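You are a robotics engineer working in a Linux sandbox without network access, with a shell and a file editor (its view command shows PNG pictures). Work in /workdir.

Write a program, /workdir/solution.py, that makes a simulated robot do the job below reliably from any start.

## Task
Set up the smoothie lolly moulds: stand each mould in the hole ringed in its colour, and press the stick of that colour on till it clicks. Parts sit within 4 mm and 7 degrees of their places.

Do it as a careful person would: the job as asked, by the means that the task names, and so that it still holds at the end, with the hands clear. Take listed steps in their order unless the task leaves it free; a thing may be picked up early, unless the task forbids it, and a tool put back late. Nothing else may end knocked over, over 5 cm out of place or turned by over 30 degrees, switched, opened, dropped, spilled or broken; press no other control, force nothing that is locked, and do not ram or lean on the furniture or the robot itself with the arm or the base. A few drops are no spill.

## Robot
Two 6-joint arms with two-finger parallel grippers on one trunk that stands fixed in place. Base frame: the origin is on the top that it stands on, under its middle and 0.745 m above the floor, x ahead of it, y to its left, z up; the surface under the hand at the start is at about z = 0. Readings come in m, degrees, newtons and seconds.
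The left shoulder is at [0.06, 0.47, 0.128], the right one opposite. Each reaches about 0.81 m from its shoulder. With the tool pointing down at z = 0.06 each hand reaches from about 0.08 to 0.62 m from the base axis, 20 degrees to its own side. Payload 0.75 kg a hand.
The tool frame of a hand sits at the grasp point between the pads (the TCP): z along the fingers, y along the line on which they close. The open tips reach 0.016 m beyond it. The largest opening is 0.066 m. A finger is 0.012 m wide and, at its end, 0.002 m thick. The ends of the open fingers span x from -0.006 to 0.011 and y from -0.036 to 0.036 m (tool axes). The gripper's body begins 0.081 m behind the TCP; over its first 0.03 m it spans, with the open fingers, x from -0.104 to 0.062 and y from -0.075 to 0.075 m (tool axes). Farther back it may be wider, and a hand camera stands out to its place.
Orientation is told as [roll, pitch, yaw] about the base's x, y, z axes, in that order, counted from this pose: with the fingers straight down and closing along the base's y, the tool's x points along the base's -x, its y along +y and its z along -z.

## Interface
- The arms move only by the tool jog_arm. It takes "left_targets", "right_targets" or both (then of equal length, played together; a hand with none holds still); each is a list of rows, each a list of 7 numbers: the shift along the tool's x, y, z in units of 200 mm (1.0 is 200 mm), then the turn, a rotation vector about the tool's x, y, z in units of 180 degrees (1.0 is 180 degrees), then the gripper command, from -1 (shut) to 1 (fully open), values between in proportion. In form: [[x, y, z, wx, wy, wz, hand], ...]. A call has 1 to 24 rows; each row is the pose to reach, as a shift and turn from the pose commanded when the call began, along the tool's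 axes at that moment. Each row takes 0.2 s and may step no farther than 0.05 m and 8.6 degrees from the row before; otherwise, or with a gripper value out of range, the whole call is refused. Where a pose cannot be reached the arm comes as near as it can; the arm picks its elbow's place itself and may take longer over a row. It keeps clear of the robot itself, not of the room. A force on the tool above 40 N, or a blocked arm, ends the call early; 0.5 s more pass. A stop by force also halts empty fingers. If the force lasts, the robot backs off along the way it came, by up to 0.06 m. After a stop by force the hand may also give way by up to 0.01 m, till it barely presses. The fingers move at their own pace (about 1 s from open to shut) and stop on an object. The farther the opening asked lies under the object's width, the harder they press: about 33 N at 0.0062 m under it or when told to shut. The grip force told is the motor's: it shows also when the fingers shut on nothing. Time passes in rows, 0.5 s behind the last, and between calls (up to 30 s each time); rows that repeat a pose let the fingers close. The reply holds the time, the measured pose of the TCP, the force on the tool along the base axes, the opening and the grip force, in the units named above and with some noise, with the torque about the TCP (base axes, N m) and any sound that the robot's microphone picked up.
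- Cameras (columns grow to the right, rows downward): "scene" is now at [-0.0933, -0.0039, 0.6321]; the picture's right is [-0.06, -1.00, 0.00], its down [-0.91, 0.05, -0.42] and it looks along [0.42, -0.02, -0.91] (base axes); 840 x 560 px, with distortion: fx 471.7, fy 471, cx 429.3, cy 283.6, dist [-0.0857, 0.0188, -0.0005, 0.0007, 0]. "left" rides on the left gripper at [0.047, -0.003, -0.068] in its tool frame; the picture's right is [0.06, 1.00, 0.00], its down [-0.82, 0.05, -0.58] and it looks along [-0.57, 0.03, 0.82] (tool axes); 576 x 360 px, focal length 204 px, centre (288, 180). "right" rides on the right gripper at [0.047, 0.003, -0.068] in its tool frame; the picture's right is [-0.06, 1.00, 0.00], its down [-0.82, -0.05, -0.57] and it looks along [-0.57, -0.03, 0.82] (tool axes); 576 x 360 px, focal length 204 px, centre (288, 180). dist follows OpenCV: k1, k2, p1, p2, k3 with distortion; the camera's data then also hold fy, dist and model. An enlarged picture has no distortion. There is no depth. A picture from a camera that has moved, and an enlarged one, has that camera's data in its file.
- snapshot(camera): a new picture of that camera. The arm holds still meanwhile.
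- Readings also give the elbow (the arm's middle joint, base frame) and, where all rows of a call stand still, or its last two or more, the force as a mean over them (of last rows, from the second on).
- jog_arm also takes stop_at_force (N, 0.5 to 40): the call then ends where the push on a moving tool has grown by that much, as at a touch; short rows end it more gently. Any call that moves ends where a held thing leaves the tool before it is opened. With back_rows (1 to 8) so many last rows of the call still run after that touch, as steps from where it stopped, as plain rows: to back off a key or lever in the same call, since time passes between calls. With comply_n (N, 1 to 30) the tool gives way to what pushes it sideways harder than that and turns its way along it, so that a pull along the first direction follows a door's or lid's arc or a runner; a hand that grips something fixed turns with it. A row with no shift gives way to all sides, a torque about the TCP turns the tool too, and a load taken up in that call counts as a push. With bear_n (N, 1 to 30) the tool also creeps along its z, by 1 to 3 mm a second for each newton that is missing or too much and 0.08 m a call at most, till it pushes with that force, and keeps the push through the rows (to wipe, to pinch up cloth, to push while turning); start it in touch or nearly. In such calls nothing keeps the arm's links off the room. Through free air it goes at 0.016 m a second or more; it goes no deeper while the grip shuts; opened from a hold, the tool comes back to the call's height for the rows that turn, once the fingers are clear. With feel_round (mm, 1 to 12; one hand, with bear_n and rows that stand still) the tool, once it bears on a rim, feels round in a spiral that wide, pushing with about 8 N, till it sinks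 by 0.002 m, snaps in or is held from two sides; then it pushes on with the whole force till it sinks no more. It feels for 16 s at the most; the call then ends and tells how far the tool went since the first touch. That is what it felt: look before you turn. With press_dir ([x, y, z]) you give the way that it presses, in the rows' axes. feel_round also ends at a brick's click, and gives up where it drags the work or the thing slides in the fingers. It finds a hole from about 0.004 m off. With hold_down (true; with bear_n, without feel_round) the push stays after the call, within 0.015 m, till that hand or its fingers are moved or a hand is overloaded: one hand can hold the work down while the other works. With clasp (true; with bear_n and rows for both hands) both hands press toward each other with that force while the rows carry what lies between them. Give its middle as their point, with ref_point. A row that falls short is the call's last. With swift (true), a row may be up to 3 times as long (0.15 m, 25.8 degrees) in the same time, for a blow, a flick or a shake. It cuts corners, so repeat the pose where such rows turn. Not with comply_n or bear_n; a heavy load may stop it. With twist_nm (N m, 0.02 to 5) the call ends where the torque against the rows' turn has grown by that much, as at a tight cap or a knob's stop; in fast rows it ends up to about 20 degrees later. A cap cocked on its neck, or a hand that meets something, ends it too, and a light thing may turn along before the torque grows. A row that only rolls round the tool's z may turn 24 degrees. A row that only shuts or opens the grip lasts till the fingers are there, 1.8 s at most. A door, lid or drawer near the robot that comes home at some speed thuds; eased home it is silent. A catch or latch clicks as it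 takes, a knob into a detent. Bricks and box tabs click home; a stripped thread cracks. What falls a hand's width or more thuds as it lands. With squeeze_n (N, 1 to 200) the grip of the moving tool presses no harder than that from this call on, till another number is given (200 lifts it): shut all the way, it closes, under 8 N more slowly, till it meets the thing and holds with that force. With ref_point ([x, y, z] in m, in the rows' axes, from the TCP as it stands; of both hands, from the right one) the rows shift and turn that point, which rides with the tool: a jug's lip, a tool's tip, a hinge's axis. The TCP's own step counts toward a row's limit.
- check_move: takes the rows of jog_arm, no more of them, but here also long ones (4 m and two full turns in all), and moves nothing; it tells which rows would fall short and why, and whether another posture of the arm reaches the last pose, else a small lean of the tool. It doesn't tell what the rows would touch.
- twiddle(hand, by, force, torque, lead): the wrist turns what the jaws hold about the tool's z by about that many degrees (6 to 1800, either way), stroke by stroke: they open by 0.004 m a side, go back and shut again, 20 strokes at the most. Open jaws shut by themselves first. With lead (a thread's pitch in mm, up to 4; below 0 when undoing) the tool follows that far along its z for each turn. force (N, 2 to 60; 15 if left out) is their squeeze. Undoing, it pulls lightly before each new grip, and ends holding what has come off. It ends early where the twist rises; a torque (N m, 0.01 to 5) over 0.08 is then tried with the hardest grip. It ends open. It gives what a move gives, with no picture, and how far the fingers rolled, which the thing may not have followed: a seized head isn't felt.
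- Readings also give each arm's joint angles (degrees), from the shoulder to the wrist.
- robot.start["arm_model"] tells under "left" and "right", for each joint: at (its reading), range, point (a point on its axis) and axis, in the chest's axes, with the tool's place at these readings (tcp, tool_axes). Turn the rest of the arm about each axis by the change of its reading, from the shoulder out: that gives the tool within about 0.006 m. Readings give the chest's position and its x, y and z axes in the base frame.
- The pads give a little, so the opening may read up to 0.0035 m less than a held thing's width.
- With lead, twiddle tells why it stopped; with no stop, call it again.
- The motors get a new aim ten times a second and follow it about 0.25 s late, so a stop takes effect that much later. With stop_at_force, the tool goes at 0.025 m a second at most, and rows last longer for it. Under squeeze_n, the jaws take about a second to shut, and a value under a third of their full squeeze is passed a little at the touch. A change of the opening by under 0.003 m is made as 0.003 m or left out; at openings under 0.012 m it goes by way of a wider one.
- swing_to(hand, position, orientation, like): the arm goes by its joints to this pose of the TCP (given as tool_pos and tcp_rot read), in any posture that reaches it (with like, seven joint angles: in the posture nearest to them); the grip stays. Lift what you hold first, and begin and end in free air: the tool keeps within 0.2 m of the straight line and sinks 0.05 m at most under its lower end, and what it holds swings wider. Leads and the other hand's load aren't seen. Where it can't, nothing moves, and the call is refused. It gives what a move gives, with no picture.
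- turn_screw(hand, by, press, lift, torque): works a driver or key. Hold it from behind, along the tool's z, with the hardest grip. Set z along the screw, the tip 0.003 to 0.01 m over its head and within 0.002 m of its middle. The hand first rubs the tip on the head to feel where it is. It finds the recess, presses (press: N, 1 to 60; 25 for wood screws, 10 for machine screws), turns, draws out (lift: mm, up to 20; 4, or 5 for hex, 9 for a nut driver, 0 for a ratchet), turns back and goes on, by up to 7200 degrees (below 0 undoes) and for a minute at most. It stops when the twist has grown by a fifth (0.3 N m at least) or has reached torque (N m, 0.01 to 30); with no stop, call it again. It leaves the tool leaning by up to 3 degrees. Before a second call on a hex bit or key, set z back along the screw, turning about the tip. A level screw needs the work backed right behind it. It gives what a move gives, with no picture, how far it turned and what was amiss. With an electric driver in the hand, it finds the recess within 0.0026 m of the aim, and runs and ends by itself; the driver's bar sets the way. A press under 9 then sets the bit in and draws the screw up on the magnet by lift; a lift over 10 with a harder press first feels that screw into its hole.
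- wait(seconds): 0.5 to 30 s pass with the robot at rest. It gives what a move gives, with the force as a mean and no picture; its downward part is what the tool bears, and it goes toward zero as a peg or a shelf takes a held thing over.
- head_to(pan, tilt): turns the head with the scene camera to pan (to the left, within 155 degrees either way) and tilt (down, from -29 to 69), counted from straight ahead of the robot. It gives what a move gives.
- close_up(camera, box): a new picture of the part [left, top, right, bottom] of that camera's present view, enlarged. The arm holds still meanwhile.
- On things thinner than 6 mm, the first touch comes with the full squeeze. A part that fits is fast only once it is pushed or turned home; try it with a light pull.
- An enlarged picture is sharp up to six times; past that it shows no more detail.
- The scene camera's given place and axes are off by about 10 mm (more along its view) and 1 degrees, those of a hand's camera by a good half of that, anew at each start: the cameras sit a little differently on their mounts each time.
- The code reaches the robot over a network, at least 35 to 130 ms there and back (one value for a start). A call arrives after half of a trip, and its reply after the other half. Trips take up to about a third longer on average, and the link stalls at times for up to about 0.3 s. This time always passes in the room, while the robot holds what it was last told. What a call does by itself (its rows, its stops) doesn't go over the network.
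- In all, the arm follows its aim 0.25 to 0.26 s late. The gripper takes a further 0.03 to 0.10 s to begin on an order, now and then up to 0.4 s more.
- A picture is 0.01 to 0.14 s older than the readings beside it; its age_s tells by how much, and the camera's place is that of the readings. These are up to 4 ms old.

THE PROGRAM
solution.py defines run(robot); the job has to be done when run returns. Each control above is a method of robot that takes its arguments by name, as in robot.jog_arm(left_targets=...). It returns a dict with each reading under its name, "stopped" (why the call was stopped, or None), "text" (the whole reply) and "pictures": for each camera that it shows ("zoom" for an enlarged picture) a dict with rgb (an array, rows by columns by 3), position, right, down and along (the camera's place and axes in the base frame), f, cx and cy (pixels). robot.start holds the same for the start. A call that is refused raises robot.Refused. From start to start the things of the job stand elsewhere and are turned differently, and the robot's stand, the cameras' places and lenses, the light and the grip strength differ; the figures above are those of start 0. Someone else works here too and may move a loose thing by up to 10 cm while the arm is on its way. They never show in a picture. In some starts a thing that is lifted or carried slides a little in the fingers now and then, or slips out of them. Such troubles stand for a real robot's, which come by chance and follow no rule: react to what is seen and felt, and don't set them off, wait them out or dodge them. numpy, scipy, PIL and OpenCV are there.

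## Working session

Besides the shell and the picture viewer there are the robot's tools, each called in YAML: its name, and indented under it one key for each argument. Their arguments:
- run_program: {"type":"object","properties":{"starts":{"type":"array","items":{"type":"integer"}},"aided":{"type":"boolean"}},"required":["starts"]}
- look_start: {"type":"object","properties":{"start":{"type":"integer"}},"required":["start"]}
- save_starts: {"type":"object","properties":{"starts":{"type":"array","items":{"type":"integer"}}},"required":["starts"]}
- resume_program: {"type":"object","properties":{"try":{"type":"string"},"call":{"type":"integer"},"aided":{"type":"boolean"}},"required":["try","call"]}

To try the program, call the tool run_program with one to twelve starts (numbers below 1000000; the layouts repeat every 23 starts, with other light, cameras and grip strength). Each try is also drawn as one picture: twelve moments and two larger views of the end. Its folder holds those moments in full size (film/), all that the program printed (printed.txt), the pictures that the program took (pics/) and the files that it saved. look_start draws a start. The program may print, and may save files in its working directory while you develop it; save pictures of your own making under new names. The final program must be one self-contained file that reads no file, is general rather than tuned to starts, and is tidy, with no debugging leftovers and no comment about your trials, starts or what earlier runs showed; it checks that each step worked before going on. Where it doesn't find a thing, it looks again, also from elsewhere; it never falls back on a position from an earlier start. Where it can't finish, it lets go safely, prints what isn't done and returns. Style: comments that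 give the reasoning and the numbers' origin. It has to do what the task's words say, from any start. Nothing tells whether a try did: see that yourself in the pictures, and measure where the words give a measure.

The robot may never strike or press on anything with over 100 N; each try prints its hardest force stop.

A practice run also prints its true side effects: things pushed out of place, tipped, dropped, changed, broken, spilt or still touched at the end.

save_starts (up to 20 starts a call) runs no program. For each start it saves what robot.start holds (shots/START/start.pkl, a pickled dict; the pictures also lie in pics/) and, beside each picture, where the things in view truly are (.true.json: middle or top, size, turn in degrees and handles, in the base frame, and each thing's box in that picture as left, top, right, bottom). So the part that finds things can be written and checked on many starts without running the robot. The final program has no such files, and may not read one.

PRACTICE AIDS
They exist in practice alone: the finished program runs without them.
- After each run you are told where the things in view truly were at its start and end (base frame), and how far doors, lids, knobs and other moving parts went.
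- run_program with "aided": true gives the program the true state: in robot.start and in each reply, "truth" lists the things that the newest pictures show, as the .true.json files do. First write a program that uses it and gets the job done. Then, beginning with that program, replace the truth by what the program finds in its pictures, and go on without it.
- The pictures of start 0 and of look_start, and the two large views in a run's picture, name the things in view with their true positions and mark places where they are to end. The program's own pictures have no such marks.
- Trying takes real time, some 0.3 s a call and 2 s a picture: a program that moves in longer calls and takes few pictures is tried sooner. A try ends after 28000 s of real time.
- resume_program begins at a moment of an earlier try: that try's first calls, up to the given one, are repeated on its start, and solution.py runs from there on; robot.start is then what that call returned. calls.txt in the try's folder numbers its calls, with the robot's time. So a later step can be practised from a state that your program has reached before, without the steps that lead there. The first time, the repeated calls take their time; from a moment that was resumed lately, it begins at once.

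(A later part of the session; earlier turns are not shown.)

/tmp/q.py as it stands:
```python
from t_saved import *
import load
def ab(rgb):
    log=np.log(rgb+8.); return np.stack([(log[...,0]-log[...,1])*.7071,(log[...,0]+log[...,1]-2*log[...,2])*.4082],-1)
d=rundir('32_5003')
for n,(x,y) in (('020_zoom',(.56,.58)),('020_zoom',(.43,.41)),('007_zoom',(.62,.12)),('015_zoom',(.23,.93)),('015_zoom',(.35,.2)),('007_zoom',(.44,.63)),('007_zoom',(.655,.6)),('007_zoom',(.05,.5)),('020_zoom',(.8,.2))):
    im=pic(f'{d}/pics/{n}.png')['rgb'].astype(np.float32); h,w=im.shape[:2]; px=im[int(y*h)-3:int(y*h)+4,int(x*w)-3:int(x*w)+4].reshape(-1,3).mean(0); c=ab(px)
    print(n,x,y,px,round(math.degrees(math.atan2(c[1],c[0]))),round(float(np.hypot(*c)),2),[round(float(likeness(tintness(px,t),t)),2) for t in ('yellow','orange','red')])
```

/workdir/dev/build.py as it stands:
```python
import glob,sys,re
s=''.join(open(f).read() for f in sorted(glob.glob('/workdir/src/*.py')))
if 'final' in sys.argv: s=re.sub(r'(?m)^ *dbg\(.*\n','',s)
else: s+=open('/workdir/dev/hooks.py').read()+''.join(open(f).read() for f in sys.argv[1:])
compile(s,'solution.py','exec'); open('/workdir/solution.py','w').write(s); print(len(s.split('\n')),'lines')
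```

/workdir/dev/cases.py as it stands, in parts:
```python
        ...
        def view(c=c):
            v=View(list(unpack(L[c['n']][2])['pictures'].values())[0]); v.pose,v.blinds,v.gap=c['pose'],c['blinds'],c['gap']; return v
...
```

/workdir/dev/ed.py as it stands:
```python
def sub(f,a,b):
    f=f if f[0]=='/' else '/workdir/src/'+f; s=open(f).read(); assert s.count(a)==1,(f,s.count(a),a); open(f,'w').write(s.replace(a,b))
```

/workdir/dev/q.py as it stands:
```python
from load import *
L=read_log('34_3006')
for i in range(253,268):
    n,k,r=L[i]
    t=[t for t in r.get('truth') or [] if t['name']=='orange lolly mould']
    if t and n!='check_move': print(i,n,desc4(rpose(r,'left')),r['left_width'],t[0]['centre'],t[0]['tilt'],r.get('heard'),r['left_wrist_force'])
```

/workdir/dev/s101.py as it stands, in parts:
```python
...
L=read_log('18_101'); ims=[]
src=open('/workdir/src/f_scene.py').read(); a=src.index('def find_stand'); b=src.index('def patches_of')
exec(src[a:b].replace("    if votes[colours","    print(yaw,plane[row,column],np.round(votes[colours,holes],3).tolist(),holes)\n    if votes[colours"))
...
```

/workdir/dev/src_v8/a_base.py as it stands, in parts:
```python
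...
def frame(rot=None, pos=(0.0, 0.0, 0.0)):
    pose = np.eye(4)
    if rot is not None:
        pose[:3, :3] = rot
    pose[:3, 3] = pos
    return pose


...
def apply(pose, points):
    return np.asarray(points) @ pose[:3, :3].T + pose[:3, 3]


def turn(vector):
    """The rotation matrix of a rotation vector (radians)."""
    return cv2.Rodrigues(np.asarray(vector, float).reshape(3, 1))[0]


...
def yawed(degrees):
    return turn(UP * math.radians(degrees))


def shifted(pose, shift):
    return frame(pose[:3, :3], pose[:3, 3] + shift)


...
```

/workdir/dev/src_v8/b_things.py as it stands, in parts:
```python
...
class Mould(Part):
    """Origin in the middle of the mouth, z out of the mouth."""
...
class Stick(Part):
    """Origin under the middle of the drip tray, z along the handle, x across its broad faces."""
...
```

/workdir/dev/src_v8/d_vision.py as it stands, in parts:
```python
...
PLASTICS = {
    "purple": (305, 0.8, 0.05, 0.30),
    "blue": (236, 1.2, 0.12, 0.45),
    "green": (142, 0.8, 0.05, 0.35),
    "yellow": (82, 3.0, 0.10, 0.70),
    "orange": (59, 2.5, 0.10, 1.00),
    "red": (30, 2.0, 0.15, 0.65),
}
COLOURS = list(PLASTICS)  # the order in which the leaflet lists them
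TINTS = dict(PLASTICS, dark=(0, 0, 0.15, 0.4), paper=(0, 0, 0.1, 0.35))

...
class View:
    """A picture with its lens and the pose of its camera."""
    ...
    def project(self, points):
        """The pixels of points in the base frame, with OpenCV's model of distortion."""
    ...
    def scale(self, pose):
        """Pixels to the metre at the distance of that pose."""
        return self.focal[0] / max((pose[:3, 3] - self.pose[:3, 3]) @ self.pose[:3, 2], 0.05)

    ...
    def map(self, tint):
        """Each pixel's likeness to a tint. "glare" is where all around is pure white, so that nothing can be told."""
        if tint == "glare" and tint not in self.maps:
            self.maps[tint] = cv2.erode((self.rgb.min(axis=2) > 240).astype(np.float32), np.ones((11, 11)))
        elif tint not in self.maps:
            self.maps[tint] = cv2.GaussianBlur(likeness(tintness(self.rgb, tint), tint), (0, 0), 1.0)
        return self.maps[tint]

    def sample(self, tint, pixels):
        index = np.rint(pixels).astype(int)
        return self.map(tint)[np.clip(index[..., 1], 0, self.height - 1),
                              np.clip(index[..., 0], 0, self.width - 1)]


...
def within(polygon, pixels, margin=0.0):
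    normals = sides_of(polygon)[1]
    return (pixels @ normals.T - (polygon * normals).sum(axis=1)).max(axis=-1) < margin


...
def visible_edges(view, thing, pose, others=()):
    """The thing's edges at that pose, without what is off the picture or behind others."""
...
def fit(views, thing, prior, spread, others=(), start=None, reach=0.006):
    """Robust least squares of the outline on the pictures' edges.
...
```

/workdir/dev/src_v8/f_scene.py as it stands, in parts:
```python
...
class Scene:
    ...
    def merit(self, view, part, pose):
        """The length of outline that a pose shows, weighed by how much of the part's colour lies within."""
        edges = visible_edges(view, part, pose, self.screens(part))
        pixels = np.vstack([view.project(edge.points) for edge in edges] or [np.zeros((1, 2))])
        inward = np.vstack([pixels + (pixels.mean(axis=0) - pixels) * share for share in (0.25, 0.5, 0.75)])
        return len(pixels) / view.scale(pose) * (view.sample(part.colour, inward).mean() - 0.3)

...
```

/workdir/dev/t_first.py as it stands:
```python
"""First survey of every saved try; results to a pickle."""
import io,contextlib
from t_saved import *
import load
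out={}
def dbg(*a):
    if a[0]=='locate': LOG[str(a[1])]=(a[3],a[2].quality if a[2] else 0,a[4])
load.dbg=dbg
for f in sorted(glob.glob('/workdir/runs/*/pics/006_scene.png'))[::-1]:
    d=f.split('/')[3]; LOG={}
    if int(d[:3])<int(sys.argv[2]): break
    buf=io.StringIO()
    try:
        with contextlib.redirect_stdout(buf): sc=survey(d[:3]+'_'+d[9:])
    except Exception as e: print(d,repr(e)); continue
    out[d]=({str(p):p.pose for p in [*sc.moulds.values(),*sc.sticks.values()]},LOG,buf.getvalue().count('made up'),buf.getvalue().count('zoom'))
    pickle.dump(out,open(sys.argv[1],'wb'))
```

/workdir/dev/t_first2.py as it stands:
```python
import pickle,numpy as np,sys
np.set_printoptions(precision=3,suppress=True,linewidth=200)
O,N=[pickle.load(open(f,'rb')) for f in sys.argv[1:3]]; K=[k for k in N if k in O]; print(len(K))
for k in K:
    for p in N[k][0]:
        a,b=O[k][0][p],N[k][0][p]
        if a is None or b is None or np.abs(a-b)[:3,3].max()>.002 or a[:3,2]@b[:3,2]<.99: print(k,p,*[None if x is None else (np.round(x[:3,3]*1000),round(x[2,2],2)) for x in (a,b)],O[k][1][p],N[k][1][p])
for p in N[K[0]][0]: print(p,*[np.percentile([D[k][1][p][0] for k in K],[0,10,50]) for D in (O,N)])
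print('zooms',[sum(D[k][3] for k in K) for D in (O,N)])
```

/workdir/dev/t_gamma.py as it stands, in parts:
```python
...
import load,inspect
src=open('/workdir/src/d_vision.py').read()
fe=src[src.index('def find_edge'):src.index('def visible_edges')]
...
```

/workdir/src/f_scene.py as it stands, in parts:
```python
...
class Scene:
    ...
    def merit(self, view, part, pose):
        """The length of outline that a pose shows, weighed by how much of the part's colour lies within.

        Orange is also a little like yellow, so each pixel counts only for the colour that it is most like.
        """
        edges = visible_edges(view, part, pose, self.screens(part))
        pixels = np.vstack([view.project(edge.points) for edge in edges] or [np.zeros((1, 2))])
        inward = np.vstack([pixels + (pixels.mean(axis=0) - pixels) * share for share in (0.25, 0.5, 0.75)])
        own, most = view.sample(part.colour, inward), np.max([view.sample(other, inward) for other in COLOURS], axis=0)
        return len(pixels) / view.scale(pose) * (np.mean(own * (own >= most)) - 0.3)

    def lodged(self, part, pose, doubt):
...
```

```bash
cd /workdir/dev; sed -i "s/if t and n!='check_move'/if t and 'left_tcp_rot' in r/" q.py; python3 q.py; cd ..; ls runs/025_start1097/pics | grep png | sed -n 1,62p | tr '\n' ' '; python3 - <<'E'
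import cv2,numpy as np
a=cv2.imread('runs/025_start1097/pics/006_scene.png'); b=cv2.imread('runs/018_start110/pics/006_scene.png'); cv2.imwrite('/tmp/m.png',np.hstack([a,b]))
E
```

```text
253 jog_arm [176.3 371.6 177.7] h-91/l-28.6 0.0304 [0.18, 0.394, 0.171] 112 None [0.1, -1.2, -6.3]
255 wait [176.6 371.4 178.2] h-91/l-28.5 0.0304 [0.18, 0.393, 0.171] 112 None [1.2, -1.0, -4.5]
256 jog_arm [177.  370.6 209.1] h-91/l-28.6 0.0304 [0.18, 0.393, 0.202] 112 None [0.0, -0.4, -5.7]
258 wait [177.1 370.5 209.6] h-91/l-28.6 0.0303 [0.18, 0.392, 0.203] 112 None [0.5, -2.3, -4.6]
260 jog_arm [184.5 270.4 114.3] h-46/l-29.8 0.0303 [0.173, 0.288, 0.106] 112 None [-4.6, 6.4, 0.5]
261 jog_arm [184.9 265.6  65.2] h-45/l-28.9 0.0303 [0.174, 0.284, 0.057] 113 None [0.4, -0.7, 4.3]
262 jog_arm [194.3 256.4  36.9] h-45/l-28.8 0.0304 [0.183, 0.274, 0.031] 88 None [-2.8, 4.1, 4.2]
263 jog_arm [194.3 256.4  36.8] h-45/l-28.8 0.0424 [0.184, 0.273, 0.03] 85 None [0.3, 0.2, -0.1]
264 jog_arm [193.7 258.4  94.4] h-45/l-29.5 0.0424 [0.184, 0.273, 0.03] 85 None [0.8, -1.3, -6.4]
265 jog_arm [290.7 504.  264.5] h3/l1.8 0.0424 [0.184, 0.273, 0.03] 85 None [1.2, 0.0, -5.2]
000_left.png 000_right.png 000_scene.png 004_scene.png 005_zoom.png 006_scene.png 007_zoom.png 008_zoom.png 009_zoom.png 010_zoom.png 011_zoom.png 013_zoom.png 014_zoom.png 016_zoom.png 017_zoom.png 018_zoom.png 019_zoom.png 020_zoom.png 022_zoom.png 023_zoom.png 024_zoom.png 026_zoom.png 027_zoom.png 028_zoom.png 029_zoom.png 031_zoom.png 032_zoom.png 035_left.png 039_left.png 042_left.png 044_left.png 047_left.png 049_left.png 052_left.png 055_scene.png 056_zoom.png 059_right.png 063_right.png 065_right.png 068_right.png 070_right.png 073_right.png 075_right.png 078_scene.png 079_zoom.png 081_scene.png 082_zoom.png 083_zoom.png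 084_zoom.png 085_zoom.png 087_zoom.png 088_zoom.png 090_scene.png 091_zoom.png 092_zoom.png 094_zoom.png 097_left.png 100_left.png 108_left.png 110_left.png 113_left.png 121_left.png 
```

View /tmp/m.png

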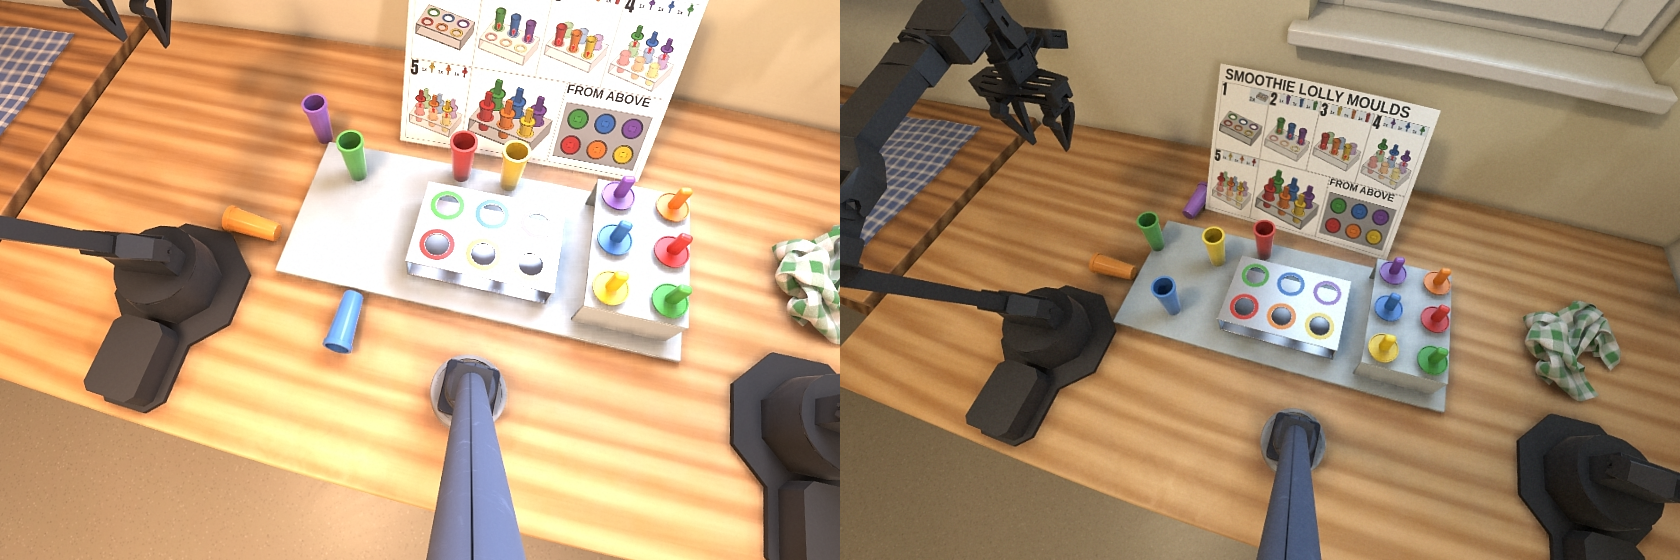

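```bash
cd /workdir/dev; cat > q.py <<'E'
from load import *
import os
R=[]
for s in sorted(map(int,os.listdir('../shots'))):
    f=f'../shots/{s}/pics/000_scene'
    T={t['name']:t for t in json.load(open(f+'.true.json'))['things']}; p=json.load(open(f+'.json')); p['rgb']=cv2.imread(f+'.png')[:,:,::-1].copy(); v=View(p)
    for part in (Mould('orange'),Stick('orange'),Mould('yellow'),Stick('yellow')):
        t=T.get(f'{part.colour} lolly {part.kind}')
        if not t or 'box' not in t: continue
        best=None
        for h in ([t['yaw']] if t['tilt']<10 else t['yaw']+np.arange(0,360,90)):
            rot=yawed(h)@turn([0,math.radians(t['tilt']),0]); pose=frame(rot,t['centre']+rot@[0,0,.043 if part.kind=='mould' else .008])
            box=np.array(t['box']); corners=apply(pose,np.array(list(itertools.product(*part.bounds.T)))); px=v.project(corners)
            pose=shifted(pose,v.pose[:3,:2]@((box[:2]+box[2:])/2-(px.min(0)+px.max(0))/2)/v.scale(pose))
            g=fit([v],part,pose,(1,10,.008,.001),[],reach=.006)
            if best is None or g.quality>best.quality: best=g
        if best.quality<.4: continue
        px=np.vstack([v.project(e.points) for e in visible_edges(v,part,best.pose)]); inw=np.vstack([px+(px.mean(0)-px)*k for k in (.25,.5,.75)])
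        o,y=v.sample('orange',inw),v.sample('yellow',inw); i=np.rint(inw).astype(int); clip=v.rgb[i[:,1].clip(0,v.height-1),i[:,0].clip(0,v.width-1),0]>245
        R.append((s,str(part),best.quality,clip.mean(),o.mean(),(o*(o>=y)).mean(),(o*(o>=.6*y)).mean(),y.mean(),(y*(y>=o)).mean()))
print('start part q clipped | orange: plain, contest, lenient | yellow: plain, contest')
for name,key in (('orange mould',5),('orange stick',5)):
    for r in sorted((r for r in R if r[1]==name),key=lambda r:r[key])[:7]: print(r[0],r[1],*[f'{x:.2f}' for x in r[2:]])
for name in ('yellow mould','yellow stick'):
    for r in sorted((r for r in R if r[1]==name),key=lambda r:-r[4])[:4]: print(r[0],r[1],*[f'{x:.2f}' for x in r[2:]])
print(len(R))
E
python3 q.py
```

```text
start part q clipped | orange: plain, contest, lenient | yellow: plain, contest
1097 orange mould 0.87 0.94 0.55 0.22 0.43 0.73 0.58
5009 orange mould 0.85 0.73 0.66 0.52 0.66 0.53 0.16
1004 orange mould 0.85 0.86 0.64 0.64 0.64 0.44 0.00
1027 orange mould 0.91 0.00 0.65 0.65 0.65 0.42 0.00
1042 orange mould 0.86 0.00 0.70 0.70 0.70 0.43 0.00
1019 orange mould 0.87 0.52 0.72 0.72 0.72 0.49 0.00
1111 orange mould 0.86 0.05 0.72 0.72 0.72 0.54 0.00
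1097 orange stick 0.49 0.89 0.53 0.48 0.51 0.36 0.13
101 orange stick 0.67 0.82 0.66 0.60 0.64 0.41 0.09
1010 orange stick 0.66 0.01 0.66 0.66 0.66 0.19 0.00
1106 orange stick 0.68 0.30 0.66 0.66 0.66 0.13 0.01
1036 orange stick 0.62 0.00 0.67 0.67 0.67 0.14 0.00
29 orange stick 0.72 0.00 0.67 0.67 0.67 0.17 0.00
1076 orange stick 0.63 0.02 0.67 0.67 0.67 0.22 0.00
1012 yellow mould 0.79 0.00 0.33 0.00 0.01 0.88 0.88
22 yellow mould 0.68 0.00 0.31 0.00 0.01 0.96 0.96
1016 yellow mould 0.92 0.02 0.30 0.00 0.00 0.98 0.98
1081 yellow mould 0.70 0.00 0.29 0.01 0.02 0.82 0.82
1012 yellow stick 0.86 0.04 0.29 0.00 0.00 0.98 0.98
22 yellow stick 0.91 0.00 0.28 0.00 0.00 0.95 0.95
1016 yellow stick 0.91 0.04 0.26 0.00 0.00 1.00 1.00
1007 yellow stick 0.86 0.05 0.23 0.00 0.00 0.95 0.95
663
```

```bash
cd /workdir; cat > /tmp/e.py <<'E'
import sys; sys.path.insert(0,'/workdir/dev')
from ed import sub
sub('f_scene.py','''        """The length of outline that a pose shows, weighed by how much of the part's colour lies within.

        Orange is also a little like yellow, so each pixel counts only for the colour that it is most like.
        """
''','''        """The length of outline that a pose shows, weighed by how much of the part's colour lies within."""
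''')
sub('f_scene.py','''        own, most = view.sample(part.colour, inward), np.max([view.sample(other, inward) for other in COLOURS], axis=0)
        return len(pixels) / view.scale(pose) * (np.mean(own * (own >= most)) - 0.3)
''','''        shares = view.sample(part.colour, inward)
        if part.colour == "yellow":
            shares = shares * (shares > view.sample("orange", inward))  # orange would pass for a pale yellow
        return len(pixels) / view.scale(pose) * (shares.mean() - 0.3)
''')
sub('d_vision.py','''    "yellow": (82, 3.0, 0.10, 0.70),
    "orange": (59, 2.5, 0.10, 1.00),
''','''    "orange": (59, 2.5, 0.10, 1.00),
    "yellow": (82, 3.0, 0.10, 0.70),
''')
sub('d_vision.py','''COLOURS = list(PLASTICS)  # the order in which the leaflet lists them
''','''# The leaflet's back row, then its front row. Orange is sought before yellow, as strong light turns it yellowish.
COLOURS = list(PLASTICS)
''')
E
python3 /tmp/e.py; grep -n "COLOURS" src/*.py | cut -c1-170; cd dev; export OMP_NUM_THREADS=1 OPENBLAS_NUM_THREADS=1; sed -i 's/    if int(d\[:3\])<int(sys.argv\[2\]): break/    if int(d[:3])<int(sys.argv[2]): break\n    if sys.argv[3:] and sum(d.encode())%2!=int(sys.argv[3]): continue/' t_first.py; python3 t_first.py /tmp/n0.pkl 15 0 & python3 t_first.py /tmp/n1.pkl 15 1; wait; python3 -c "
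import pickle; d=pickle.load(open('/tmp/n0.pkl','rb')); d.update(pickle.load(open('/tmp/n1.pkl','rb'))); pickle.dump(d,open('/tmp/new.pkl','wb'))"; python3 t_first2.py /tmp/old.pkl /tmp/new.pkl
```

```text
src/b_things.py:117:        self.votes += [(view.sample(colour, pixels) * shown).mean(axis=1) for colour in COLOURS]
src/b_things.py:118:        self.holes = dict(zip(COLOURS, HOLES[linear_sum_assignment(-self.votes)[1]]))
src/d_vision.py:21:COLOURS = list(PLASTICS)
src/f_scene.py:24:    rings = np.max([cv2.filter2D(view.sample(colour, pixels) * shown, -1, kernel) for colour in COLOURS], axis=0)
src/f_scene.py:75:        self.moulds = {colour: Mould(colour) for colour in COLOURS}
src/f_scene.py:76:        self.sticks = {colour: Stick(colour) for colour in COLOURS}
src/i_job.py:41:            parts.sort(key=lambda part: (COLOURS.index(part.colour) // 3, side * seat(scene, part).pose[1, 3]))
Still running in the background as job /tmp/bash_jobs.1000/2f46c36ea0c0 (pid 12210).
```

```bash
for i in $(seq 56); do [ -f /tmp/bash_jobs.1000/2f46c36ea0c0/rc ] && break; sleep 10; done; tail -22 /tmp/bash_jobs.1000/2f46c36ea0c0/stdout | cut -c1-260
```

```text
018_start101 ValueError('min() iterable argument is empty')
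77
032_start5009 orange mould (array([219., 466.,  24.]), np.float64(0.01)) (array([220., 469.,  21.]), np.float64(0.07)) (np.float64(0.025624967178595144), 0.9358974358974359, 11) (np.float64(0.01801244910503442), 0.8008298755186722, 11)
032_start5003 yellow mould (array([152., 192.,  87.]), np.float64(1.0)) (array([ 391., -147.,   98.]), np.float64(1.0)) (np.float64(0.024586482438466), 0.9256965944272446, 4) (np.float64(0.011987418261826517), 0.6041666666666666, 3)
028_start2021 yellow mould (array([103., 352.,  87.]), np.float64(1.0)) (array([351., -15.,  98.]), np.float64(1.0)) (np.float64(0.012124846826487845), 0.9088235294117647, 3) (np.float64(0.04846618652237983), 0.9209726443768997, 2)
018_start110 orange mould None None (0.003, 0, 11) (0.003, 0, 11)
032_start5011 yellow mould (array([ 97., 345.,  87.]), np.float64(1.0)) (array([345., -22.,  98.]), np.float64(1.0)) (np.float64(0.02086559104286782), 0.9135446685878963, 7) (np.float64(0.03152140453488057), 0.8118811881188119, 4)
025_start1097 orange mould None (array([181., 430.,  22.]), np.float64(0.07)) (0.003, 0, 9) (np.float64(0.01700341146147106), 0.8177966101694916, 9)
025_start1097 orange stick None None (0.003, 0, 9) (0.003, 0, 6)
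purple mould [0.011 0.016 0.032] [0.011 0.016 0.032]
blue mould [0.021 0.035 0.042] [0.021 0.036 0.042]
green mould [0.013 0.017 0.046] [0.013 0.016 0.046]
orange mould [0.003 0.022 0.05 ] [0.003 0.021 0.05 ]
yellow mould [0.012 0.043 0.052] [0.012 0.044 0.052]
red mould [0.039 0.046 0.055] [0.042 0.047 0.055]
purple stick [0.024 0.025 0.029] [0.024 0.025 0.029]
blue stick [0.023 0.025 0.029] [0.023 0.025 0.029]
green stick [0.027 0.032 0.036] [0.027 0.032 0.036]
orange stick [0.003 0.022 0.026] [0.003 0.022 0.026]
yellow stick [0.023 0.024 0.027] [0.023 0.024 0.027]
red stick [0.028 0.032 0.035] [0.028 0.032 0.035]
zooms [2453, 2429]
```

```bash
cd /workdir; python3 dev/build.py final; awk 'length>120' solution.py; grep -nE "dbg|open\(|pickle|truth|import " solution.py; python3 -m pyflakes solution.py 2>&1 | head; md5sum solution.py; cp solution.py dev/final_v9.py
```

```text
2116 lines
15:import collections
16:import itertools
17:import math
18:import re
20:import cv2
21:import numpy as np
22:from scipy.optimize import least_squares, linear_sum_assignment
23:from scipy.spatial.transform import Rotation
python3.13: No module named pyflakes
800aa32bee50b360a1a29cc60bcb575f  solution.py
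```

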